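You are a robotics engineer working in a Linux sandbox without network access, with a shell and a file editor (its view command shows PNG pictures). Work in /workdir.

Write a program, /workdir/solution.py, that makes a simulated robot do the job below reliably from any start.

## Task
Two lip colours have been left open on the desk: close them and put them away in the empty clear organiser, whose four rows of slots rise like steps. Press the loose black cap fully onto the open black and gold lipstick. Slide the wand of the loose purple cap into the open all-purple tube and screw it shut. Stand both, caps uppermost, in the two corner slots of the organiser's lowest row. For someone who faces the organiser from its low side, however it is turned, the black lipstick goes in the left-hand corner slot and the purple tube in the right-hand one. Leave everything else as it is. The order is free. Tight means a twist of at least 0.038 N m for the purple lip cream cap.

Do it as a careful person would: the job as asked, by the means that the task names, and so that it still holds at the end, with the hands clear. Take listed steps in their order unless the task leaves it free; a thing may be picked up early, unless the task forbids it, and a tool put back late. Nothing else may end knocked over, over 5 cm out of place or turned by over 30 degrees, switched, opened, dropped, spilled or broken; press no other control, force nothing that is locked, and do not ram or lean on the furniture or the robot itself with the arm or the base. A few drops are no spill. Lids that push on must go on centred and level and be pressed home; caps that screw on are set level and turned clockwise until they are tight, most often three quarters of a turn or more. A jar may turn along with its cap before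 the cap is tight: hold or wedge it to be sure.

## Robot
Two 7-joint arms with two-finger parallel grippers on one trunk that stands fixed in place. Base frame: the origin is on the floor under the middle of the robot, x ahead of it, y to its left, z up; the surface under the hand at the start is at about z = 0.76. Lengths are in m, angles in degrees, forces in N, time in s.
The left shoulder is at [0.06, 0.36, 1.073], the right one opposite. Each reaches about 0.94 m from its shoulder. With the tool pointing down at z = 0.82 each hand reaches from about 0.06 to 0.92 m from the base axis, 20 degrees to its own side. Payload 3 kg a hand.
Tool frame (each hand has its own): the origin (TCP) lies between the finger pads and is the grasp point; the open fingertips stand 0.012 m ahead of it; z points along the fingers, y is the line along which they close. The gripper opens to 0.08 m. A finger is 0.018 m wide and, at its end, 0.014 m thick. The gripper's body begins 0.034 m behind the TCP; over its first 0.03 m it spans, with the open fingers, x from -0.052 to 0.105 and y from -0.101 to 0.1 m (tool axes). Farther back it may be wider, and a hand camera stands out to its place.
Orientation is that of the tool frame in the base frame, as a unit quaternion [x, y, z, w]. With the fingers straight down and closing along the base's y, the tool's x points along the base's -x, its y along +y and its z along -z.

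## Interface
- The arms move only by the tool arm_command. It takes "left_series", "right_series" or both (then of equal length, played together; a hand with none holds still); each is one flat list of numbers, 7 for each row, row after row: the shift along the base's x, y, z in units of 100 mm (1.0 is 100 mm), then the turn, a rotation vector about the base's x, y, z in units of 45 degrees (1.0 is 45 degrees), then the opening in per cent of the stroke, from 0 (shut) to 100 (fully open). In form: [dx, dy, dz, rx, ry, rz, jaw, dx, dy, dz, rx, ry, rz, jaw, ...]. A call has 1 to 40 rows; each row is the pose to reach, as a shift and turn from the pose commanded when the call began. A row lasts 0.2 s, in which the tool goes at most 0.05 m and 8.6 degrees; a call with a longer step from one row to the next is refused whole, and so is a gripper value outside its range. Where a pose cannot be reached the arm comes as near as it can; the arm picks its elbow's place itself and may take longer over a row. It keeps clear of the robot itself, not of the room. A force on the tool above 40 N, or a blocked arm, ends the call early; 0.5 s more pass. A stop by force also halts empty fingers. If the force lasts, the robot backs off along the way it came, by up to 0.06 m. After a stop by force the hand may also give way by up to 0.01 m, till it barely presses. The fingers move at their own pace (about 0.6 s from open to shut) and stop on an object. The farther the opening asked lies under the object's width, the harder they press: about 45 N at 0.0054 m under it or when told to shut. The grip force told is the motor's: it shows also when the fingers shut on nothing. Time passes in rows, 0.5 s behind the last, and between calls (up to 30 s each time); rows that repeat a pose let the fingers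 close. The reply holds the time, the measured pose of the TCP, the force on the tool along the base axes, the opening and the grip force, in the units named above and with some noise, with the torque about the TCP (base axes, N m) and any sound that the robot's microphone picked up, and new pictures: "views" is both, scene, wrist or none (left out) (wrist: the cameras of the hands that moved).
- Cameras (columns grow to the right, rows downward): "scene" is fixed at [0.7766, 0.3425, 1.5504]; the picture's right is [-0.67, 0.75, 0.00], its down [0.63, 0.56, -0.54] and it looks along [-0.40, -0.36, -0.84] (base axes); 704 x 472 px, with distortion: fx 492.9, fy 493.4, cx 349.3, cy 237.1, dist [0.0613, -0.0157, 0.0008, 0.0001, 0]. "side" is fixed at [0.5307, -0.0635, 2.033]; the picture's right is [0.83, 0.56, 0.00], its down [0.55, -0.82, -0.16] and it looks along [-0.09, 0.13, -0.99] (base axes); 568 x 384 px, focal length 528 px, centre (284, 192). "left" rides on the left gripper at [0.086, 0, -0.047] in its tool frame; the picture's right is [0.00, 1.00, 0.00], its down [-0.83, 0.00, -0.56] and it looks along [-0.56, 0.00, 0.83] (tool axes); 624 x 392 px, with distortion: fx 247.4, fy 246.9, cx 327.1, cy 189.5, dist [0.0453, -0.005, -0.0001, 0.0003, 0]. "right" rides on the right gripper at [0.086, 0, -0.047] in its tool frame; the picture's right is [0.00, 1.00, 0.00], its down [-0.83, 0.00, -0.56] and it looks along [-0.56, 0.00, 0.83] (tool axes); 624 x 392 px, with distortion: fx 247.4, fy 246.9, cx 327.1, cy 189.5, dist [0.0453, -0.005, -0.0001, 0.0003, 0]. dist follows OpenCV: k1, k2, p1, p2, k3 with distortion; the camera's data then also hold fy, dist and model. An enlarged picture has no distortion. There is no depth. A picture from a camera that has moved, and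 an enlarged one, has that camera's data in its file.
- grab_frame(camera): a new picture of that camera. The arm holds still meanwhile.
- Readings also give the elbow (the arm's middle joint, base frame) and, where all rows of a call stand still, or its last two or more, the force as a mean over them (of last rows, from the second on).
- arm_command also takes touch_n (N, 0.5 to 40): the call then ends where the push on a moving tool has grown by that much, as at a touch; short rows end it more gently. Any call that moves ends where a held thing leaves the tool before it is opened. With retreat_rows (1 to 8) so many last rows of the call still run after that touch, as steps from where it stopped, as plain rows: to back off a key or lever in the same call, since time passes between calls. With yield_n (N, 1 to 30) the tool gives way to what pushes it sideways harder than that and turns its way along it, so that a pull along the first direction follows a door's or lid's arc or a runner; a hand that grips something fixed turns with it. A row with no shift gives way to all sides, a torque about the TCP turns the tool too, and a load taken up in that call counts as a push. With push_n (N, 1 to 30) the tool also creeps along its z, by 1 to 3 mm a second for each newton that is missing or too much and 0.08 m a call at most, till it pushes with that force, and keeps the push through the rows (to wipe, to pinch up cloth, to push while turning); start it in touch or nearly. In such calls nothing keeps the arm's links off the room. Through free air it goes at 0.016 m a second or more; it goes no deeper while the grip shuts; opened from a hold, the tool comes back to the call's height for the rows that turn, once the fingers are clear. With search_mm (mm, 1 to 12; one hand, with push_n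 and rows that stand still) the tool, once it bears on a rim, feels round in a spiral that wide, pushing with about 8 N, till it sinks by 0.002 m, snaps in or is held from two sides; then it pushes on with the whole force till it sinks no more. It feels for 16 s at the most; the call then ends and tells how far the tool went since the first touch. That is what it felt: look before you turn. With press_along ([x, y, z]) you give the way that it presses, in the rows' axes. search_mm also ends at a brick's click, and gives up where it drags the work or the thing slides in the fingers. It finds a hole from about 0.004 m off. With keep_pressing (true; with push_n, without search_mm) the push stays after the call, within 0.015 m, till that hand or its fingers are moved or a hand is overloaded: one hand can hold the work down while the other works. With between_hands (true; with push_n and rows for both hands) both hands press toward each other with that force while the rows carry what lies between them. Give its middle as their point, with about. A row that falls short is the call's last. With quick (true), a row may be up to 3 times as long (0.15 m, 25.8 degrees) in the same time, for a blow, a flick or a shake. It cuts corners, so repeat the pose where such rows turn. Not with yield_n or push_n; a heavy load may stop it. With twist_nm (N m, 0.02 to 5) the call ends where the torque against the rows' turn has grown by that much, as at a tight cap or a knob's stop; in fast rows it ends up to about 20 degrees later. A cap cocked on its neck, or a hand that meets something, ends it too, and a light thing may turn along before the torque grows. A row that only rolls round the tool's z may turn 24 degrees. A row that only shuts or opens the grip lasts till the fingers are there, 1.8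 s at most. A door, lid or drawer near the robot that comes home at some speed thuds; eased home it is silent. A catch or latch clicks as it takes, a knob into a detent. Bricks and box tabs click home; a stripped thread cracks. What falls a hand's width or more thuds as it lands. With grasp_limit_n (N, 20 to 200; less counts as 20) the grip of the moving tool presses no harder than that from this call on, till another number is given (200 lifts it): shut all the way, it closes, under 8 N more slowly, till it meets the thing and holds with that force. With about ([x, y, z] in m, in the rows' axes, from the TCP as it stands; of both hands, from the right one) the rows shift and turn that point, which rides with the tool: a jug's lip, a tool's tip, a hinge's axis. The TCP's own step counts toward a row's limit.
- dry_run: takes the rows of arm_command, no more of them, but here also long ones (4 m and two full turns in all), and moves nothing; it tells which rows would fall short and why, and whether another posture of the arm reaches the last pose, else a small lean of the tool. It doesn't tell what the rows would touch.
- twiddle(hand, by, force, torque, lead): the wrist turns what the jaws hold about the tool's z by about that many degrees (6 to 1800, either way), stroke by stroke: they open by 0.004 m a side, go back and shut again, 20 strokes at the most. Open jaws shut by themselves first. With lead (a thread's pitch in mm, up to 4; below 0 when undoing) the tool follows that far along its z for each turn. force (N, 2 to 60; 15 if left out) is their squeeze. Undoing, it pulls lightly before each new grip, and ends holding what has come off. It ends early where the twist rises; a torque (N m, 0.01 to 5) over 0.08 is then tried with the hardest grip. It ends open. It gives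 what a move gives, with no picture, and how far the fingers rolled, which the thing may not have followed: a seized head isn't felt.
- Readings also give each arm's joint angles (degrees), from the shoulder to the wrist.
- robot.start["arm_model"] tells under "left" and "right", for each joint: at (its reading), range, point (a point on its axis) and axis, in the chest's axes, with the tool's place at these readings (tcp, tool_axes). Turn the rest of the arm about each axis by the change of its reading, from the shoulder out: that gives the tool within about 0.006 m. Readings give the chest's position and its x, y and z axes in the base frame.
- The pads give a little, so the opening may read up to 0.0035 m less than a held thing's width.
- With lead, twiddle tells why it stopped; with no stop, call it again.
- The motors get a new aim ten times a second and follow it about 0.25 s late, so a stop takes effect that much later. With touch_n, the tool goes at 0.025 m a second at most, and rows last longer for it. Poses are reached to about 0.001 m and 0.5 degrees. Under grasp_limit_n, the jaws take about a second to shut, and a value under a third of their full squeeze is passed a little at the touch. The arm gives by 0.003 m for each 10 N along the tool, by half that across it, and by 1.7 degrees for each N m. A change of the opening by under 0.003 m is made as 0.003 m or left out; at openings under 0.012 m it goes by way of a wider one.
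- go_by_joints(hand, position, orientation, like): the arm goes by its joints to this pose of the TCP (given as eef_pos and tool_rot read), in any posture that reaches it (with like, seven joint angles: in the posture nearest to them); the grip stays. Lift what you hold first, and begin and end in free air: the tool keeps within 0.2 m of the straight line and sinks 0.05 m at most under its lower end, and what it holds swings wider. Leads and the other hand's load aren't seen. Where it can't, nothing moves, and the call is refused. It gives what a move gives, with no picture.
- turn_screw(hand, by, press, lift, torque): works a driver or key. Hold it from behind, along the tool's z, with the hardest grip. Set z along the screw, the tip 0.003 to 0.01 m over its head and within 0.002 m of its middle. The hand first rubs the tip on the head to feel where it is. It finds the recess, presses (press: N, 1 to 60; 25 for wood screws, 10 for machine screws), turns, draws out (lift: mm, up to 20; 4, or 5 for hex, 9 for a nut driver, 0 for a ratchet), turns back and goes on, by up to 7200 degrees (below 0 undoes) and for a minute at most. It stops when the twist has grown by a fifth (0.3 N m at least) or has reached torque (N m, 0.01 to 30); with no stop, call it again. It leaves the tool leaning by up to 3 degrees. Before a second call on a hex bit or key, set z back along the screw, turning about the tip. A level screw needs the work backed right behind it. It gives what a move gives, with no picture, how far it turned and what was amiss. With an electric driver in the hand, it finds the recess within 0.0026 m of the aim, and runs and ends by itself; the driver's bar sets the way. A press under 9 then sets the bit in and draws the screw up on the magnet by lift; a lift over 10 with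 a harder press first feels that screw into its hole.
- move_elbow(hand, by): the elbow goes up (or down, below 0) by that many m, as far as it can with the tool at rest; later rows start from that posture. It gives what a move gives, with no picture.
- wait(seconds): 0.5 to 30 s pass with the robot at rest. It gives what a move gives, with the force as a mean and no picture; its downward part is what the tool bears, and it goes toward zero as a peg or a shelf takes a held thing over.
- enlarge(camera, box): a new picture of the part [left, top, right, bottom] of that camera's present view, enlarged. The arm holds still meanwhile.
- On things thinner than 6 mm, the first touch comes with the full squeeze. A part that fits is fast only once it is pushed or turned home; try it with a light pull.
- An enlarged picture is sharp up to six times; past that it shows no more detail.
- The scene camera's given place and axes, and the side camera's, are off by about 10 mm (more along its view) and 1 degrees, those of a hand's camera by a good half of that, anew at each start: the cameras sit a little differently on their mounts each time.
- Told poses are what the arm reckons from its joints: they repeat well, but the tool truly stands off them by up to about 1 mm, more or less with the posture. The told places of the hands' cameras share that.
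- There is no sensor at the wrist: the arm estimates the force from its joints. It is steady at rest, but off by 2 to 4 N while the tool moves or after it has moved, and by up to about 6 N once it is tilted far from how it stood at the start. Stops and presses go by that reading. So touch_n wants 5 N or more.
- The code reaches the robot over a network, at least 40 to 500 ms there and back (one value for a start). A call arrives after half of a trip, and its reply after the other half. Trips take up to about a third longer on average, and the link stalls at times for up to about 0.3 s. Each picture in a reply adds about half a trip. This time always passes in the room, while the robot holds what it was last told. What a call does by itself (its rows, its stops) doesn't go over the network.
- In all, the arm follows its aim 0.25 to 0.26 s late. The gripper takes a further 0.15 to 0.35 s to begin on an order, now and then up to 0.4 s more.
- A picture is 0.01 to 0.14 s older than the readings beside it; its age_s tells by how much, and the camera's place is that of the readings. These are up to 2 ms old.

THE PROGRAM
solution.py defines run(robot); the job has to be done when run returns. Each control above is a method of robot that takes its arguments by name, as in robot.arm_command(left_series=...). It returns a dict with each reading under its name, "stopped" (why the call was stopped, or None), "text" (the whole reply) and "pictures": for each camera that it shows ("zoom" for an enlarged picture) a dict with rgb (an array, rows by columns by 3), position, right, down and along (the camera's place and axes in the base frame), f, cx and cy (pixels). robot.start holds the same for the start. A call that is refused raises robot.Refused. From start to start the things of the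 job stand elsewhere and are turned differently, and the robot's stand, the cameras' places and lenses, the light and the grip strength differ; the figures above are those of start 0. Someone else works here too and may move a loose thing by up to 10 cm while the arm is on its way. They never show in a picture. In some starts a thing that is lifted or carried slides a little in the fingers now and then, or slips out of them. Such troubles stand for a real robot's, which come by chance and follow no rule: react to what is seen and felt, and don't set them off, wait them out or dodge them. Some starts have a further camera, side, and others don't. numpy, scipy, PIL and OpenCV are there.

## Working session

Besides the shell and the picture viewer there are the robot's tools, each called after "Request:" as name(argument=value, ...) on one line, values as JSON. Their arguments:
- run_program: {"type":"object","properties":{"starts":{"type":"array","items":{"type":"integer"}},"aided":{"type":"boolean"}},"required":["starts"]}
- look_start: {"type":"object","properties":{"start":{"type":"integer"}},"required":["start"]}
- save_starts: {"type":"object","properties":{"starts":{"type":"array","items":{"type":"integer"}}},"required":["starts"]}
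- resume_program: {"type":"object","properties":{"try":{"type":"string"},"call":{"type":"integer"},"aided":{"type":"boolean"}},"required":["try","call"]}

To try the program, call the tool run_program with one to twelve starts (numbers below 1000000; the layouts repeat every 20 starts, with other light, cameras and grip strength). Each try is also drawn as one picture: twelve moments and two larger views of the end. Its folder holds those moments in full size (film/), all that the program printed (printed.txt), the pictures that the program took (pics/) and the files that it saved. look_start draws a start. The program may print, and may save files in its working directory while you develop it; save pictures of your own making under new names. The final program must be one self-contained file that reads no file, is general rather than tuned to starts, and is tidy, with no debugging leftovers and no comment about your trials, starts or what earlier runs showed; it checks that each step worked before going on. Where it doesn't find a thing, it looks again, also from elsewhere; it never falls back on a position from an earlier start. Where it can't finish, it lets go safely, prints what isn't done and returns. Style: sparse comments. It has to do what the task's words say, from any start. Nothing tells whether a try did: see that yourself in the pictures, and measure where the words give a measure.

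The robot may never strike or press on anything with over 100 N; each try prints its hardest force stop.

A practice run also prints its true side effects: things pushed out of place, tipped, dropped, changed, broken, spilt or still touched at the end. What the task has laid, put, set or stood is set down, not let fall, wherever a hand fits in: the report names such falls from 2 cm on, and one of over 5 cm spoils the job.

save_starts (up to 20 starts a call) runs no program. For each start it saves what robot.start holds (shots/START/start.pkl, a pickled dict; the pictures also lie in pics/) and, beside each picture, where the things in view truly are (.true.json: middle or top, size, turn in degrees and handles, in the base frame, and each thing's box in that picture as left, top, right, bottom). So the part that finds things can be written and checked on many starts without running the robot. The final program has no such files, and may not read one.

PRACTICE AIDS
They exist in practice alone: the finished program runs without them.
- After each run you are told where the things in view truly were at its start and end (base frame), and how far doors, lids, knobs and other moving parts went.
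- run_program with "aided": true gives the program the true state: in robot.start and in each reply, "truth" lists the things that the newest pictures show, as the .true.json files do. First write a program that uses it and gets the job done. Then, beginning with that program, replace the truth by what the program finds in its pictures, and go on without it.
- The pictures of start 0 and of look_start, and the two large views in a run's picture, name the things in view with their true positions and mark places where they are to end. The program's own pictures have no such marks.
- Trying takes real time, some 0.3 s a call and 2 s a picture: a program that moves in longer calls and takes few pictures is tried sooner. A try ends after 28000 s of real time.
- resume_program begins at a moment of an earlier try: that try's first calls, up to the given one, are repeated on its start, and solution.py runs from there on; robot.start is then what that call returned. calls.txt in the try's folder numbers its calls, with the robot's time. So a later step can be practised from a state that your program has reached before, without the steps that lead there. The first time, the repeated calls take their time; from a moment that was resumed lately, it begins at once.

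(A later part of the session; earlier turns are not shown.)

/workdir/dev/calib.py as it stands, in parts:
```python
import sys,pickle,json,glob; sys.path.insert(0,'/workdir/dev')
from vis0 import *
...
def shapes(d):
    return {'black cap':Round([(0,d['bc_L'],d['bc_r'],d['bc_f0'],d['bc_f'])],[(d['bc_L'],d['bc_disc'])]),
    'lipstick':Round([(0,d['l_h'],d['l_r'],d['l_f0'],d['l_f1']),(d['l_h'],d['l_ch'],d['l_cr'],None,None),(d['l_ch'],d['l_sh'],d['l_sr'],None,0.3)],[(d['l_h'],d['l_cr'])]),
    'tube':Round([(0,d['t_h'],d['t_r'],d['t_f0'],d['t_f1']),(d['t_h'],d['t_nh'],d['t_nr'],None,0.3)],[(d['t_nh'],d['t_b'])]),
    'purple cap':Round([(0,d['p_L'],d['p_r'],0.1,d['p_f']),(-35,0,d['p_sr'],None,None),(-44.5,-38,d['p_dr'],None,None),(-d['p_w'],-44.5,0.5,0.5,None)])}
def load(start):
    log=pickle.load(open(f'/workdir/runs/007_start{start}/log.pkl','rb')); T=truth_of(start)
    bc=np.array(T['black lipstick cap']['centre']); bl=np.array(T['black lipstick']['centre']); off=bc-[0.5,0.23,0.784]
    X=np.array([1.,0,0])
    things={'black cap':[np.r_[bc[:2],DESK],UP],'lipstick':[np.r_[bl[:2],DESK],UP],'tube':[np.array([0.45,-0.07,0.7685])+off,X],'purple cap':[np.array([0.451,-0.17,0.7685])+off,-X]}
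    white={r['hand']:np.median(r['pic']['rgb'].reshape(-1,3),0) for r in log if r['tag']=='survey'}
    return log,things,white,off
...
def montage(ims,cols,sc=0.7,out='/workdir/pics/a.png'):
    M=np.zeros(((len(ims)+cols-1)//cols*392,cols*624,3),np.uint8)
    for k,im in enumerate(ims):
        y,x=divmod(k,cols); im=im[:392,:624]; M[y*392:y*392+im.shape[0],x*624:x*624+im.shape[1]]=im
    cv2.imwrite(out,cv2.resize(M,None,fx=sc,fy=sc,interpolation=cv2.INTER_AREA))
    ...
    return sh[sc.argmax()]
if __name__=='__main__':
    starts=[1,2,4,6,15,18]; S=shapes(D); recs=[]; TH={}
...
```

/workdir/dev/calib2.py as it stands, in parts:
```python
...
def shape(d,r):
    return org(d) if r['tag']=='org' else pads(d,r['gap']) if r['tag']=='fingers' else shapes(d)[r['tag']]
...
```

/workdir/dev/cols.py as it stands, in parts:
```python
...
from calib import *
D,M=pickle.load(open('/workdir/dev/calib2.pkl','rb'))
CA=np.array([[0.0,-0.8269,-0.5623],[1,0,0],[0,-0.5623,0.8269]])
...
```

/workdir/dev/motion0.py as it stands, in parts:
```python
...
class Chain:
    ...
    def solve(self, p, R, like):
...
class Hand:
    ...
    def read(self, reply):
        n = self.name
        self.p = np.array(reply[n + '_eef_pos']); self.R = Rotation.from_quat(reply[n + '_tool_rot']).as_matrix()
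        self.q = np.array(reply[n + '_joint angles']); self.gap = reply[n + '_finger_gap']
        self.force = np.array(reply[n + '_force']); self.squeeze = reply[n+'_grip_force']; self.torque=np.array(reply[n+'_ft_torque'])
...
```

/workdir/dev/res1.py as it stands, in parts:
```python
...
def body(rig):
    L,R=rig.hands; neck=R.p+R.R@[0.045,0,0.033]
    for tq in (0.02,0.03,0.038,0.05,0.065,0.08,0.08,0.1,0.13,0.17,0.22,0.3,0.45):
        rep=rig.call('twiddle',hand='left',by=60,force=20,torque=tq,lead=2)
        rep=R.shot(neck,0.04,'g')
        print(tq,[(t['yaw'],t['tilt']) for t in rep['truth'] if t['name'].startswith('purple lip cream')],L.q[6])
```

View /workdir/pics/a.png

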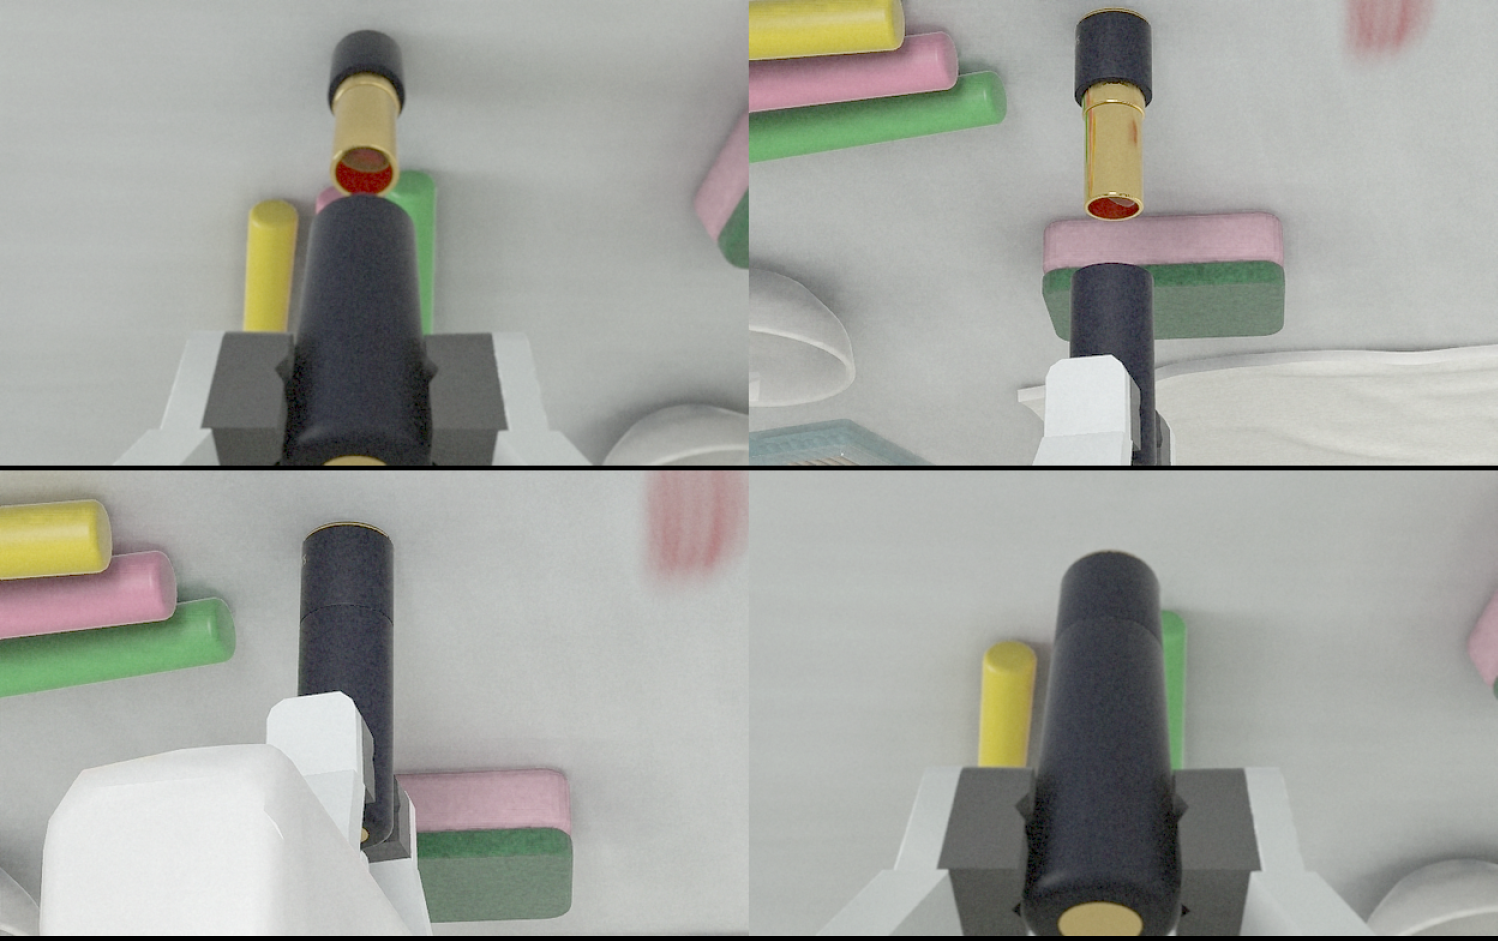

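```bash
cd /workdir; cat > src/a_vision.py <<'EOF'
"""Close the black lipstick and the purple lip cream and stand them in the organiser's front corners.

Everything is located with the hand cameras, by fitting outline models to enlarged pictures.
Lengths are in m, except in the shape tables, which are in mm.
"""
from collections import namedtuple

import cv2
import numpy as np
from scipy.linalg import block_diag
from scipy.spatial.transform import Rotation

UP = np.array([0.0, 0.0, 1.0])
DESK = 0.76
RANDOM = np.random.default_rng(0)


class Setback(Exception):
    """A step did not work; the job is taken up again from what is then seen."""


# ---------------------------------------------------------------- geometry

def dot(a, b):
    return (a * b).sum(-1, keepdims=True)


def length(v):
    return np.linalg.norm(v, axis=-1)


def unit(v):
    v = np.asarray(v, float)
    return v / (length(v)[..., None] + 1e-12)


def across(v, axis):
    return v - dot(v, axis) * axis


def ramp(x, zero, one):
    return np.clip((x - zero) / (one - zero), 0, 1)


def turn(axis, degrees):
    return Rotation.from_rotvec(unit(axis) * degrees, degrees=True).as_matrix()


def rotvec(R):
    return Rotation.from_matrix(R).as_rotvec(degrees=True)


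def frame(z, x):
    z = unit(z)
    x = unit(across(x, z))
    return np.column_stack([x, np.cross(z, x), z])


def headings(step):
    angle = np.radians(np.arange(0, 360, step))
    return np.column_stack([np.cos(angle), np.sin(angle), 0 * angle])


def lattice(*ranges):
    return np.stack(np.meshgrid(*ranges, indexing='ij'), -1).reshape(-1, len(ranges))


# ---------------------------------------------------------------- shapes

class Round:
    """A turned part: pieces (from, to, radius, fillet, fillet, colour) and rings (height, radius, colour).

    A fillet of None marks an end that shows no edge; grip is the height at which it is taken when lying.
    """

    def __init__(self, name, grip, pieces, rings=()):
        self.name, self.grip, self.pieces = name, grip / 1000, pieces
        self.low = min(piece[0] for piece in pieces) / 1000
        self.top = max(piece[1] for piece in pieces) / 1000
        self.radius, self.middle, self.hue = pieces[0][2] / 1000, pieces[0][1] / 2000, pieces[0][5]
        rows, colours = [], []
        for k, (h0, h1, r, f0, f1, colour) in enumerate(pieces):
            heights = np.linspace(h0 + (f0 or 0) + 0.6, h1 - (f1 or 0) - 0.6, int((h1 - h0) / 5) + 4)
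            rows += [(h, r, 0, 0, t, k) for h in heights for t in (-1, 1)]
            for end, h, f in ((-1, h0, f0), (1, h1, f1)):
                if f is not None:
                    rows += [(h - end * f, r - f, f, end, t, k) for t in np.linspace(-0.85, 0.85, 9)]
            colours.append(colour)
        for h, r, colour in rings:
            rows += [(h, r, 0, 2, t, len(colours)) for t in np.linspace(-1, 1, 12, endpoint=False)]
            colours.append(colour)
        rows = np.array(rows).T
        self.h, self.r, self.fillet = rows[:3, :, None] / 1000
        self.end, self.t = rows[3:5, :, None]
        self.part = rows[5].astype(int)
        self.colour = np.array(colours)[self.part]
        self.thickness = self.r + self.fillet

    def outline(self, p, a, eye):
        """Points of the edges as seen from eye, with their outward normals."""
        p, a = p[..., None, :], a[..., None, :]
        out = across(eye - p, a)
        graze = np.arccos(np.minimum(self.thickness / (length(out)[..., None] + 1e-9), 1))
        end_on = (dot(eye - p, a) - self.h) * self.end > 0
        angle = np.where(end_on, np.pi - self.t * (np.pi - graze), self.t * graze)
        angle = np.where(self.end == 2, self.t * np.pi, angle)
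        radial = np.cos(angle) * unit(out) + np.sin(angle) * np.cross(a, unit(out))
        X = p + self.h * a + self.r * radial
        N = unit(np.cross(np.where(self.end == 0, a, np.cross(a, radial)), X - eye))
        N *= np.sign(dot(N, radial + a * self.end * (self.end % 2)))
        return X + self.fillet * N, N

    def hides(self, p, a, X, eye):
        ray = unit(eye - X)
        h, rise = (X - p) @ a, ray @ a + 1e-9
        off, ray = across(X - p, a), across(ray, a)
        pace = length(ray) ** 2 + 1e-9
        nearest = -dot(off, ray)[:, 0] / pace
        miss = length(off) ** 2 - nearest ** 2 * pace
        hidden = np.zeros(len(X), bool)
        for h0, h1, r, f0, f1, _ in self.pieces:
            cut = 0.15 + 0.3 * max(f0 or 0, f1 or 0)
            half = np.sqrt(np.maximum(((r - cut) / 1000) ** 2 - miss, 0) / pace)
            ends = (np.array([[h0 + cut], [h1 - cut]]) / 1000 - h) / rise
            hidden |= np.maximum(nearest - half, ends.min(0)).clip(0) < np.minimum(nearest + half, ends.max(0))
        return hidden

    def balls(self, p, a):
        return np.array([[*(p + a * h / 1000), r / 1000]
                         for h0, h1, r, *_ in self.pieces for h in np.linspace(h0, h1, 6)])


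class Wires:
    """Straight edges, or bright lines, in the axes (a, UP x a, UP)."""
    middle = 0.0

    def __init__(self, name, segments, count, bright):
        start, end = np.array(segments, float).transpose(1, 0, 2) / 1000
        self.name, self.bright = name, bright
        self.points = np.linspace(start, end, count, axis=1).reshape(-1, 3)
        self.along = np.repeat(unit(end - start), count, 0)
        self.part = np.zeros(len(self.points), int)

    def outline(self, p, a, eye):
        axes = np.array([a, np.cross(UP, a), UP])
        X = p + self.points @ axes
        return X, unit(np.cross(self.along @ axes, X - eye))

    def hides(self, p, a, X, eye):
        return np.zeros(len(X), bool)

    def balls(self, p, a):
        return np.c_[self.outline(p, a, UP)[0], np.full(len(self.points), 0.004)]


def pad_edges(gap):
    half = gap * 500
    edges = [((7.75, 2, 10.42), (7.75, 7.5, 10.42)), ((-8.5, 2, -5.7), (-8.5, 7.5, -5.7)),
             ((8.75, 9.41, 9), (8.75, 9.48, -4)), ((6, 8.03, -6), (-7, 8.02, -6))]
    return Wires('pads', [[(x, s * (half + y), z) for x, y, z in edge] for edge in edges for s in (-1, 1)], 8, False)


def organiser_lines():
    """Tops of the walls; the axis points from the low side to the high side."""
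    walls = list(zip((-50, -25, 0, 25, 50), (27, 37, 47, 57, 63)))
    columns = (-75.2, -50, -25, 0, 25, 50, 75.2)
    lines = [[(x, y + 6, z), (x, y + 19, z)] for x, z in walls for y in columns[:-1]]
    for (x, z0), (_, z1) in zip(walls, walls[1:]):
        lines += [[(x + d, y, z0 + (z1 - z0) * d / 25 - 0.4) for d in (6, 19)] for y in columns]
    return Wires('organiser', lines, 3, True)


ORGANISER = organiser_lines()
SLOT_PITCH, SLOT_FLOOR, SLOT_RISE, SLOT_WALL = 0.025, 0.003, 0.010, 0.034

# corner: +1 is the left of someone facing the low side; seat: height of the cap's rim when shut.
Product = namedtuple('Product', 'name corner seat screws cap body whole')
BLACK = Product(
    'black lipstick', 1, 0.021, False,
    Round('black cap', 12, [(0, 48, 9.92, 0.6, 2.5, 'black')], [(48, 5.04, 'gold')]),
    Round('open lipstick', 5, [(0, 21, 9.92, 1.0, 0.4, 'black'), (27, 52.4, 7.34, None, 0.3, 'gold'),
                               (21, 27, 8.06, None, None, 'gold')]),
    Round('closed lipstick', 30, [(0, 69, 9.92, 1.0, 2.5, 'black')], [(69, 5.04, 'gold')]))
PURPLE = Product(
    'purple lip cream', -1, 0.0652, True,
    Round('purple cap', 3, [(0, 34, 8.45, 0.1, 1.4, 'purple'), (-35, 0, 1.24, None, None, ''),
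                            (-44.5, -38, 1.63, None, None, 'pink'), (-47.2, -44.5, 0.5, None, None, '')]),
    Round('open tube', 22, [(0, 64.8, 8.4, 2.4, 1.2, 'purple'), (64.8, 73.4, 4.55, None, 0.3, '')], [(73.4, 2, '')]),
    Round('closed tube', 40, [(0, 99.2, 8.42, 2.4, 1.4, 'purple')]))


class Thing:
    """A shape with its foot at p and its axis along a, free to slide in the plane with normal n."""

    def __init__(self, shape, p, a, n=UP, play=0.2):
        self.shape, self.p, self.a, self.n, self.play = shape, np.array(p, float), unit(a), n, play
        self.colour = self.support = 0.0

    def at(self, height):
        return self.p + self.a * height

    @property
    def centre(self):
        return self.at(self.shape.middle)

    @property
    def stands(self):
        return self.a[2] > 0.9

    @property
    def quality(self):
        return self.colour * self.support

    def balls(self):
        return self.shape.balls(self.p, self.a)

    def moved(self, p, R):
        return Thing(self.shape, p + R @ self.p, R @ self.a, R @ self.n, self.play)

    def slack(self):
        normal = np.outer(self.n, self.n)
        plane = np.eye(3) - normal
        return block_diag(0.005 ** 2 * plane + 0.0004 ** 2 * normal,
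                          np.radians(self.play) ** 2 * plane + np.radians(8) ** 2 * normal)

    def nudge(self, step):
        centre = self.centre + step[:3]
        self.a = Rotation.from_rotvec(step[3:]).apply(self.a)
        self.p = centre - self.a * self.shape.middle


# ---------------------------------------------------------------- vision

class View:
    """An undistorted picture, scaled so that the desk is white, with its camera's place and axes."""

    def __init__(self, picture, white, centre, axes, screens):
        self.rgb = cv2.GaussianBlur(picture['rgb'].astype(np.float32) / np.float32(white), (0, 0), 0.8)
        self.f, self.middle = picture['f'], np.array([picture['cx'], picture['cy']])
        self.centre, self.axes, self.screens = centre, axes, screens
        self.doubt = np.diag([0.0003] * 3 + [0.001] * 3) ** 2
        r, g, b = self.rgb.transpose(2, 0, 1)
        self.grey, light = (r + g + b) / 3, self.rgb.max(2)
        red, blue = ((c - g) * 100 / (r + g + b + 0.3) for c in (r, b))
        self.maps = {
            'black': ramp(light, 0.55, 0.33),
            'gold': ramp(blue, -3, -7) * ramp(red, 1, 3),
            'purple': ramp(blue, 2.5, 5) * ramp(red, 8, 5) * ramp(red, -3, -1) * ramp(light, 0.15, 0.3),
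            'pink': ramp(red, 6, 10),
            'plain': ramp(np.hypot(red, blue), 4, 2.5) * ramp(light, 0.4, 0.55)}

    def slack(self):
        return self.doubt

    def nudge(self, step):
        self.centre = self.centre + step[:3]
        self.axes = Rotation.from_rotvec(step[3:]).as_matrix() @ self.axes

    def pixel(self, X):
        d = (X - self.centre) @ self.axes
        return self.middle + self.f * d[..., :2] / np.maximum(d[..., 2:], 1e-3)

    def pixel_size(self, X):
        return np.abs((X - self.centre) @ self.axes[:, 2]) / self.f

    def sample(self, image, X):
        uv = self.pixel(X).astype(np.float32).reshape(-1, X.shape[-2], 2)
        values = cv2.remap(image, uv, None, cv2.INTER_LINEAR, borderMode=cv2.BORDER_REPLICATE)
        return values.reshape(X.shape[:-1] + image.shape[2:])

    def sees(self, X):
        """Which points are in the picture and not behind a hand."""
        uv = self.pixel(X)
        seen = ((uv > 3) & (uv < np.array(self.grey.shape[::-1]) - 4)).all(1)
        for p, R, boxes in self.screens:
            ends = (boxes[:, :, None] - (X - p) @ R) / ((self.centre - X) @ R + 1e-9)
            seen &= (ends.min(1).max(-1).clip(0) > ends.max(1).min(-1).clip(max=0.8)).all(0)
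        return seen

    def ground(self, height, spacing, near=None, within=1.0):
        """Visible points of a level plane, over the part of the desk that the arms reach."""
        X = lattice(np.arange(0.25, 0.9, spacing), np.arange(-0.6, 0.6, spacing), [height])
        if near is not None:
            X = X[length((X - near)[:, :2]) < within]
        return X[self.sees(X)]

    def lines(self, size):
        """Thin lines that are brighter than their surroundings; size is that of a pixel."""
        fine, coarse = (cv2.GaussianBlur(self.grey, (0, 0), max(w / size, k)) for w, k in ((0.0004, 0.3), (0.0016, 1.6)))
        return ramp((fine - coarse) / (coarse + 0.1), 0.005, 0.03) * self.maps['plain']

    def edges(self, X, N, reach, bright):
        """How far along N the nearest good edge, or bright line, lies from each point, and its strength."""
        size = self.pixel_size(X)[:, None]
        width = max(round(0.0011 / size.mean()), 1) if bright else 1
        n = int(np.clip(reach / size.mean(), 3, 60)) + 2
        k = np.arange(-n - width, n + width + 1)
        path = X[:, None] + (k * size)[..., None] * N[:, None]
        aside = unit(np.cross(N, X - self.centre)) * (0.0015 if bright else 2 * size)
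        profile = sum(self.sample(self.rgb, path + j * aside[:, None]) for j in (-1, 0, 1)) / 3
        before, here, after = profile[:, :-2 * width], profile[:, width:-width], profile[:, 2 * width:]
        gain = (2 * here - before - after).mean(-1).clip(0) if bright else length(after - before)
        k = k[width + 1:-width - 1]
        peak = (gain[:, 1:-1] >= gain[:, 2:]) & (gain[:, 1:-1] >= gain[:, :-2])
        best = np.argmax(peak * np.sqrt(gain[:, 1:-1]) * np.exp(-(k / n) ** 2), 1)
        left, top, right = (gain[np.arange(len(X)), best + j] for j in range(3))
        shift = k[best] + np.clip(0.5 * (right - left) / (2 * top - left - right + 1e-6), -0.5, 0.5)
        return shift * size[:, 0], top * peak.any(1)

    def contrast(self, shape, X, N, margin):
        """For each outline point: the shape's colour just inside, less that just outside."""
        inner, outer = X - N * np.minimum(margin, shape.thickness), X + N * margin
        score = np.zeros(X.shape[:-1])
        for colour in set(shape.colour) - {''}:
            own, image = shape.colour == colour, self.maps[colour]
            score[..., own] = self.sample(image, inner[..., own, :]) - self.sample(image, outer[..., own, :])
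        return score


def visible(view, thing, things):
    X, N = thing.shape.outline(thing.p, thing.a, view.centre)
    seen = view.sees(X)
    for other in things:
        seen &= ~other.shape.hides(other.p, other.a, X, view.centre)
    return X, N, seen


def fit(views, things, reach=0.002):
    """Move things and cameras, within their slack, until the outlines lie on edges; gives the slack left."""
    parts = views + things
    prior = np.linalg.inv(block_diag(*[part.slack() for part in parts]))
    moved = np.zeros(6 * len(parts))
    for span in np.geomspace(reach, 0.0005, 8):
        H, g = prior.copy(), -prior @ moved
        for j, thing in enumerate(things, len(views)):
            bright, hits = getattr(thing.shape, 'bright', False), []
            for i, view in enumerate(views):
                X, N, seen = visible(view, thing, things)
                error, strength = view.edges(X, N, span, bright)
                size = view.pixel_size(X)
                noise = 0.0001 + 0.3 * size + 0.0002 * bright
                weight = seen * ramp(strength, 0.01, 0.07) / (1 + (error / np.maximum(0.4 * span, size)) ** 2) ** 2
                J = np.zeros((len(X), len(moved)))
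                J[:, 6 * i:6 * i + 6] = -np.c_[N, np.cross(X - view.centre, N)]
                J[:, 6 * j:6 * j + 6] = np.c_[N, np.cross(X - thing.centre, N)]
                H += J.T @ (J * (weight / noise ** 2)[:, None])
                g += J.T @ (error * weight / noise ** 2)
                hits += list(((np.abs(error) < 2 * noise) * ramp(strength, 0.02, 0.05))[seen])
            thing.support = np.sum(hits) / max(len(hits), 0.25 * len(X))
        step = np.linalg.solve(H, g)
        moved += step
        for part, share in zip(parts, step.reshape(-1, 6)):
            part.nudge(share)
    for thing in things:
        if isinstance(thing.shape, Round):
            scores = []
            for view in views:
                X, N, seen = visible(view, thing, things)
                scores += list(view.contrast(thing.shape, X, N, 0.0015)[seen & (thing.shape.colour != '')])
            thing.colour = np.sum(scores) / max(len(scores), 12)
    return np.linalg.inv(H)


def distinct(score, centres, axes, count, apart):
    """Indices of the best guesses that differ from each other."""
    score, chosen = score.copy(), []
    while len(chosen) < count and score.max() > 0:
        chosen.append(score.argmax())
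        score[(length(centres - centres[chosen[-1]]) < apart) & (axes @ axes[chosen[-1]] > 0.7)] = 0
    return chosen


def search(view, shape, centres, axes, n=UP, count=2, play=0.2):
    """From many guesses, climb to the places where the shape's colours fit best."""
    def score(centres, axes, margin):
        X, N = shape.outline(centres - axes * shape.middle, axes, view.centre)
        margin = max(margin, 1.2 * view.pixel_size(centres).mean())
        return view.contrast(shape, X, N, margin)[..., shape.colour != ''].mean(-1)

    if not len(centres):
        return []
    kept = distinct(score(centres, axes, 0.003), centres, axes, 3 * count + 2, 0.008)
    if not kept:
        return []
    centres, axes, rows = centres[kept], axes[kept], np.arange(len(kept))
    for spread in (0.003, 0.002, 0.0015, 0.001, 0.0006, 0.0004):
        step = RANDOM.normal(0, spread, (len(kept), 50, 4))
        step[:, 0] = 0
        centres = centres[:, None] + across(step[..., :3], n)
        axes = unit(axes[:, None] + np.cross(n, axes)[:, None] * step[..., 3:] / 0.03)
        scores = score(centres, axes, 0.0006 + spread)
        best = scores.argmax(1)
        centres, axes, scores = centres[rows, best], axes[rows, best], scores[rows, best]
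    things = []
    for i in distinct(scores, centres, axes, count, 0.012):
        things.append(Thing(shape, centres[i] - axes[i] * shape.middle, axes[i], n, play))
        things[-1].colour = scores[i]
    return things


def search_around(view, thing, shift, degrees):
    """The best colour fits near where a thing is thought to be."""
    step = RANDOM.uniform(-1, 1, (1200, 4)) * RANDOM.uniform(0, 1, (1200, 1)) ** 0.5
    centres = thing.centre + across(step[:, :3], thing.n) * shift
    axes = unit(thing.a + np.cross(thing.n, thing.a) * np.tan(np.radians(degrees) * step[:, 3:]))
    return search(view, thing.shape, centres, axes, thing.n, 2, thing.play)


def search_desk(view, shape, count, near=None, within=1.0):
    """The best colour fits of a shape that stands or lies on the desk."""
    image = view.maps[shape.hue]
    size = (view.centre[2] - DESK) / view.f
    blobs = image - cv2.blur(image, (int(0.06 / size),) * 2)
    found = []
    for height, axes in ((shape.middle, UP[None]), (shape.radius, headings(15))):
        X = view.ground(DESK + height, 0.004, near, within)
        if len(X) == 0 or (shape.low < 0 and len(axes) == 1):
            continue
        level = view.sample(blobs, X[:, None])[:, 0]
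        X = RANDOM.permutation(X[level > 0.25])[:600]
        found += search(view, shape, np.repeat(X, len(axes), 0), np.tile(axes, (len(X), 1)), UP, count)
    return found


def best_fit(view, guesses):
    """The guess that best explains the picture after a fit, if any."""
    for thing in guesses:
        centre, axes = view.centre, view.axes
        fit([view], [thing])
        view.centre, view.axes = centre, axes
    return max(guesses, key=lambda thing: thing.quality, default=None)


def organiser_spots(view, count):
    """Places where faint bright lines crowd."""
    X = view.ground(DESK + 0.04, 0.01)
    size = (view.centre[2] - DESK - 0.04) / view.f
    patch = lattice(np.arange(-0.04, 0.041, 0.02), np.arange(-0.04, 0.041, 0.02), [0])
    crowd = view.sample(cv2.blur(view.lines(size), (int(0.025 / size),) * 2), X[:, None] + patch)
    score = np.minimum(crowd, 0.15).mean(1) * view.sample(view.maps['plain'], X[:, None] + patch).mean(1) ** 2
    return [X[i] - UP * 0.04 for i in distinct(score, X, np.tile(UP, (len(X), 1)), count, 0.09)]


def search_organiser(view, spot):
    """The organiser's best fit within 5 cm of a spot, however it is turned."""
    size = view.pixel_size(spot + UP * 0.04)
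    lines = cv2.GaussianBlur(view.lines(size), (0, 0), 0.0008 / size)
    steps = np.arange(-0.05, 0.051, 0.002)
    places, axes = spot + lattice(steps, steps, [0]), headings(2.5)
    scores = np.array([view.sample(lines, places[:, None] + ORGANISER.outline(0, a, UP)[0][1::3]).mean(1) for a in axes])
    places, axes = places[scores.argmax(1)], axes
    guesses = [Thing(ORGANISER, places[i], axes[i], play=0.001) for i in distinct(scores.max(1), places, axes, 4, 0.01)]
    for guess in guesses:
        guess.colour = 1.0
    return best_fit(view, guesses)
EOF
cat > dev/t_vis.py <<'EOF'
import sys,pickle,time; sys.path.insert(0,'/workdir/dev')
from calib import load,montage
exec(open('/workdir/src/a_vision.py').read())
np.set_printoptions(precision=2,suppress=True,linewidth=160)
D,M=pickle.load(open('/workdir/dev/calib2.pkl','rb'))
CA=np.array([[0.0,-0.8269,-0.5623],[1,0,0],[0,-0.5623,0.8269]])
def hand_boxes(gap):
    half=gap*500
    finger=np.array([[(-9,0.5,-6),(9,14,12)],[(-10,8,-20),(10,22,-2)],[(-11,14,-34),(11,32,-14)]],float)+[0,half,0]
    body=[[(-30,-102,-100),(30,102,-34)],[(-52,-17,-87),(-28,17,-51)],[(-45,-45,-250),(45,45,-100)],[(30,-15,-70),(105,15,-36)]]
    return np.concatenate([finger,np.sort(finger*[1,-1,1],1),body])/1000
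def mkview(r,white,m):
    pic=r['pic']; h=r['hands'][r['hand']]; A=Rotation.from_matrix(np.column_stack([pic['right'],pic['down'],pic['along']])).as_matrix(); R=A@CA.T
    return View(pic,white[r['hand']],h['p']+R@[0.086,0,-0.0475]+A@m[:3],A@Rotation.from_rotvec(m[3:]).as_matrix(),[(h['p'],R,hand_boxes(h['gap'])[:6])]),h['p'],R
def draw(v,things,txt=''):
    im=np.clip(v.rgb[...,::-1]*130,0,255).astype(np.uint8).copy()
    for t in things:
        X,N,ok=visible(v,t,[t])
        for uv,o in zip(v.pixel(X),ok): cv2.circle(im,tuple(np.clip(uv*16,-1e6,1e6).astype(int).tolist()),16,(0,255,0) if o else (0,0,255),-1,cv2.LINE_AA,4)
    cv2.putText(im,txt,(4,18),0,0.6,(0,255,255),1); return im
SH={'black cap':BLACK.cap,'lipstick':BLACK.body,'tube':PURPLE.body,'purple cap':PURPLE.cap}
if __name__=='__main__':
  mode=sys.argv[1]; ims=[]
  for s in [1,2,4,6,15,18]:
    log,things,white,off=load(s)
    if mode=='pads':
        for hand in('left','right'):
            rs=[r for r in log if r['tag']=='fingers' and r['hand']==hand][:2]
            c,A=np.array([0.086,0,-0.0475]),CA; doubt=np.diag([0.006]*3+[0.008]*3)**2
            for k,r in enumerate(rs):
                gap=r['hands'][hand]['gap']; v=View(r['pic'],white[hand],c,A,[]); v.doubt=doubt
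                pads=Thing(pad_edges(gap),[0,0,0],[1,0,0]); pads.slack=lambda:np.eye(6)*1e-14
                if k==0:
                    X,N=pads.shape.outline(pads.p,pads.a,c); N*=np.sign(dot(N,X-np.c_[0*X[:,0],np.sign(X[:,1])*(gap/2+0.005),0*X[:,0]+0.003]))
                    st=np.arange(-0.02,0.0201,0.0015); sh=lattice(st,st,st[::2])
                    sc=(v.sample(v.grey.clip(0,0.8),X+N*0.0015-sh[:,None])-v.sample(v.grey.clip(0,0.8),X-N*0.0015-sh[:,None])).mean(1); v.centre=c+sh[sc.argmax()]
                doubt=fit([v],[pads],0.0015)[:6,:6]; c,A=v.centre,v.axes
            m=M[s,hand]; ct=np.array([0.086,0,-0.0475])+CA@m[:3]; At=CA@Rotation.from_rotvec(m[3:]).as_matrix()
            print(s,hand,(c-ct)@CA*1000,rotvec(At.T@A),round(pads.support,2),np.degrees(np.sqrt(np.diag(doubt))[3:]))
    if mode=='org':
        for r in log:
            if r['tag'] not in('org','survey'): continue
            v,_,_=mkview(r,white,M[s,r['hand']]); P=np.array([0.69,0.03,0.76])+off; t0=time.time()
            sp=organiser_spots(v,3)
            o=search_organiser(v,sp[0])
            print(s,r['tag'],[((x-P)[:2]*1000).round().tolist() for x in sp],(o.p-P)*1000,o.a,round(o.support,2),round(time.time()-t0,1))
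            if s==int(sys.argv[2]): ims.append(draw(v,[o])); ims.append(cv2.cvtColor((v.lines(v.pixel_size(P+UP*0.04))*255).astype(np.uint8),8))
    if mode=='wide':
        for r in log:
            if r['tag']!='survey': continue
            v,_,_=mkview(r,white,M[s,r['hand']]); al=[]
            for tag,sh in SH.items():
                t0=time.time(); f=sorted(search_desk(v,sh,2),key=lambda t:-t.colour); p,a=things[tag]
                print(s,r['hand'],tag,[('*' if length(t.p-p)<0.008 and t.a@a>0.9 else '')+'%.2f'%t.colour+'s'*int(t.stands) for t in f],round(time.time()-t0,1)); al+=f[:1]
            ims.append(draw(v,al))
    if mode=='near':
        for r in log:
            if r['tag'] not in SH: continue
            v,_,_=mkview(r,white,M[s,r['hand']]); p,a=things[r['tag']]; prod=BLACK if r['hand']=='left' else PURPLE; out=[]
            for sh in prod[4:]:
                f=search_desk(v,sh,2,p+a*0.02,0.035); t=best_fit(v,f)
                out.append([('*' if sh is SH[r['tag']] and length(t.p-p)<0.003 and t.a@a>0.9 else '')+'%.2f/%.2f'%(t.colour,t.support)+'s'*int(t.stands) for t in sorted(f,key=lambda t:-t.quality)[:2]])
            print(s,r['tag'],*[' '.join(o)+' |' for o in out])
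  if ims: montage(ims,4)
EOF
python dev/t_vis.py pads; python dev/t_vis.py org 2
```

```text
1 left [ 0.13 -0.45  0.21] [-0.26 -0.07  0.01] 1.0 [0.09 0.29 0.14]
1 right [-0.01 -0.1  -0.05] [-0.04  0.01  0.  ] 0.98 [0.09 0.28 0.14]
2 left [ 0.03 -0.33  0.1 ] [-0.19 -0.01  0.01] 1.0 [0.09 0.31 0.13]
2 right [ 0.23  0.33 -0.1 ] [ 0.22 -0.12  0.06] 0.98 [0.07 0.24 0.13]
4 left [ 0.02 -0.31  0.3 ] [-0.21 -0.01 -0.02] 1.0 [0.09 0.29 0.13]
4 right [ 0.28  0.24 -0.08] [ 0.14 -0.13  0.06] 1.0 [0.08 0.27 0.13]
6 left [ 0.09 -0.06 -0.14] [-0.   -0.06 -0.03] 1.0 [0.09 0.29 0.13]
6 right [ 0.01  0.09 -0.08] [0.07 0.01 0.02] 0.98 [0.07 0.25 0.13]
15 left [-0.52  0.28 -0.18] [ 0.2   0.27 -0.2 ] 1.0 [0.09 0.25 0.16]
15 right [-0.   -0.07  0.02] [-0.04  0.01  0.02] 1.0 [0.09 0.29 0.13]
18 left [ 0.32  0.25 -0.15] [ 0.17 -0.19  0.03] 1.0 [0.09 0.25 0.17]
18 right [ 0.32 -0.61  0.18] [-0.38 -0.15  0.11] 1.0 [0.07 0.26 0.12]
1 survey [[-10.0, -20.0], [120.0, 420.0], [30.0, 510.0]] [ 0.25 -1.32  0.02] [ 1. -0. -0.] 0.97 1.1
1 survey [[0.0, 60.0], [130.0, 190.0], [130.0, -390.0]] [-0.86  9.11  0.02] [1.   0.01 0.  ] 0.32 0.7
1 org [[-20.0, -20.0], [40.0, 50.0], [110.0, 160.0]] [-0.1  -0.82  0.  ] [ 1.  0. -0.] 1.0 1.0
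1 org [[10.0, 0.0], [-40.0, 80.0], [20.0, -90.0]] [ 0.21 -0.46  0.09] [ 1.  0. -0.] 1.0 0.8
1 org [[0.0, -10.0], [-10.0, 80.0], [20.0, -100.0]] [ -0.1  -25.76   0.08] [ 1. -0. -0.] 0.89 1.0
1 org [[10.0, -30.0], [10.0, 60.0], [-120.0, -70.0]] [-0.12 -0.82  0.02] [ 1.  0. -0.] 1.0 0.7
1 org [[-20.0, -20.0], [40.0, 50.0], [110.0, 160.0]] [ 0.02 -0.09 -0.05] [ 1. -0. -0.] 1.0 1.0
1 org [[10.0, 20.0], [0.0, -70.0], [160.0, 110.0]] [-0.01 -0.14  0.01] [ 1. -0. -0.] 0.97 0.8
2 survey [[-20.0, -30.0], [-20.0, 60.0], [-170.0, 480.0]] [-0.37 -0.29 -0.02] [ 1. -0. -0.] 0.92 1.0
2 survey [[-30.0, 50.0], [10.0, -60.0], [10.0, -220.0]] [-30.15  -1.33  -0.01] [-1.    0.01 -0.  ] 0.15 1.0
2 org [[-10.0, -10.0], [60.0, 50.0], [60.0, -70.0]] [-0.15  0.4   0.36] [ 1. -0.  0.] 1.0 1.1
2 org [[10.0, -10.0], [-50.0, 70.0], [-150.0, -90.0]] [-0.12  0.27  0.33] [ 1. -0. -0.] 0.98 1.1
2 org [[-10.0, -10.0], [110.0, 150.0], [60.0, 50.0]] [ 0.28 -0.34 -0.29] [ 1. -0. -0.] 1.0 1.0
2 org [[0.0, 10.0], [-140.0, 70.0], [50.0, -70.0]] [ 0.01 -0.35 -0.19] [ 1. -0. -0.] 0.98 1.0
4 survey [[-10.0, 0.0], [30.0, 350.0], [-180.0, 510.0]] [-1.45 23.89 -0.09] [ 1. -0. -0.] 0.82 0.7
4 survey [[20.0, -40.0], [20.0, -220.0], [-180.0, 160.0]] [ 39.49 -13.08  -0.03] [-0.87  0.49 -0.  ] 0.1 0.7
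4 org [[-20.0, -20.0], [40.0, 50.0], [70.0, -40.0]] [-0.73 -0.48 -0.35] [ 1.  0. -0.] 1.0 0.8
4 org [[0.0, 0.0], [-150.0, -70.0], [20.0, -90.0]] [-0.73 -0.88 -0.02] [ 1.  0. -0.] 1.0 0.7
4 org [[-20.0, -20.0], [40.0, 50.0], [110.0, 160.0]] [ 0.02 -0.62 -0.15] [ 1.  0. -0.] 1.0 0.8
4 org [[10.0, 0.0], [150.0, 110.0], [-40.0, -80.0]] [-0.19 -0.63 -0.29] [ 1. -0. -0.] 1.0 0.8
6 survey [[-170.0, 510.0], [10.0, 60.0], [130.0, 190.0]] [-160.36  523.72   -0.03] [-0.96 -0.27  0.  ] 0.18 0.7
6 survey [[10.0, 40.0], [130.0, 150.0], [-60.0, -30.0]] [-0.62 -0.41 -0.03] [1. 0. 0.] 0.72 0.7
6 org [[-10.0, -10.0], [110.0, 160.0], [60.0, 50.0]] [ 0.99 -0.09  0.21] [1. 0. 0.] 1.0 0.7
6 org [[10.0, -10.0], [-40.0, 70.0], [60.0, 70.0]] [1.07 0.01 0.22] [ 1. -0. -0.] 1.0 0.7
6 org [[0.0, -20.0], [-10.0, 70.0], [80.0, 30.0]] [ 0.94 -0.22  0.03] [ 1. -0. -0.] 1.0 0.8
6 org [[10.0, -30.0], [70.0, 40.0], [-20.0, 60.0]] [0.96 0.19 0.07] [ 1.  0. -0.] 1.0 0.8
6 org [[-20.0, -10.0], [120.0, 160.0], [50.0, 50.0]] [-0.48  0.01  0.  ] [ 1. -0. -0.] 1.0 0.8
6 org [[0.0, 0.0], [20.0, 90.0], [50.0, -80.0]] [-0.3   0.13  0.07] [ 1. -0. -0.] 0.97 0.8
15 survey [[-20.0, 20.0], [70.0, -10.0], [-70.0, 450.0]] [-0.02 -0.21  0.04] [ 1.  0. -0.] 0.72 0.7
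15 survey [[-30.0, 30.0], [70.0, -30.0], [70.0, -470.0]] [-0.38  0.26  0.01] [ 1.  0. -0.] 0.85 0.7
15 org [[-10.0, -10.0], [60.0, 50.0], [110.0, 140.0]] [ 0.05 -0.32 -0.05] [ 1.  0. -0.] 1.0 0.7
15 org [[0.0, 0.0], [20.0, -90.0], [60.0, 70.0]] [0.13 0.11 0.18] [ 1.  0. -0.] 1.0 0.7
15 org [[0.0, -20.0], [-20.0, 70.0], [70.0, 40.0]] [ 0.01 -0.24  0.04] [ 1.  0. -0.] 1.0 0.7
15 org [[10.0, -10.0], [-20.0, 80.0], [-150.0, 100.0]] [ 0.27 -0.18  0.07] [ 1.  0. -0.] 1.0 0.7
15 org [[-10.0, -20.0], [50.0, 50.0], [-40.0, 70.0]] [0.08 0.16 0.14] [ 1.  0. -0.] 1.0 0.8
15 org [[10.0, 20.0], [10.0, -70.0], [-130.0, 80.0]] [ 0.13 -0.12 -0.02] [ 1.  0. -0.] 0.99 0.8
18 survey [[60.0, -220.0], [60.0, 50.0], [-30.0, 80.0]] [ 100. -270.    0.] [0.42 0.91 0.  ] 0.0 0.8
18 survey [[60.0, -30.0], [-30.0, -70.0], [0.0, -460.0]] [16.78 -0.48  0.05] [-0.88 -0.47 -0.  ] 0.22 0.8
18 org [[-20.0, -20.0], [40.0, 50.0], [100.0, 160.0]] [ 0.05 -0.25 -0.15] [ 1. -0. -0.] 1.0 0.8
18 org [[0.0, 0.0], [20.0, -90.0], [-50.0, 80.0]] [ 0.17 -0.31 -0.1 ] [ 1.  0. -0.] 1.0 0.8
18 org [[-10.0, -10.0], [120.0, 160.0], [60.0, 50.0]] [0.57 0.08 0.3 ] [ 1. -0. -0.] 1.0 0.8
18 org [[10.0, 20.0], [10.0, -70.0], [20.0, 110.0]] [  0.69 -25.06   0.24] [ 1. -0. -0.] 0.99 0.8
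```

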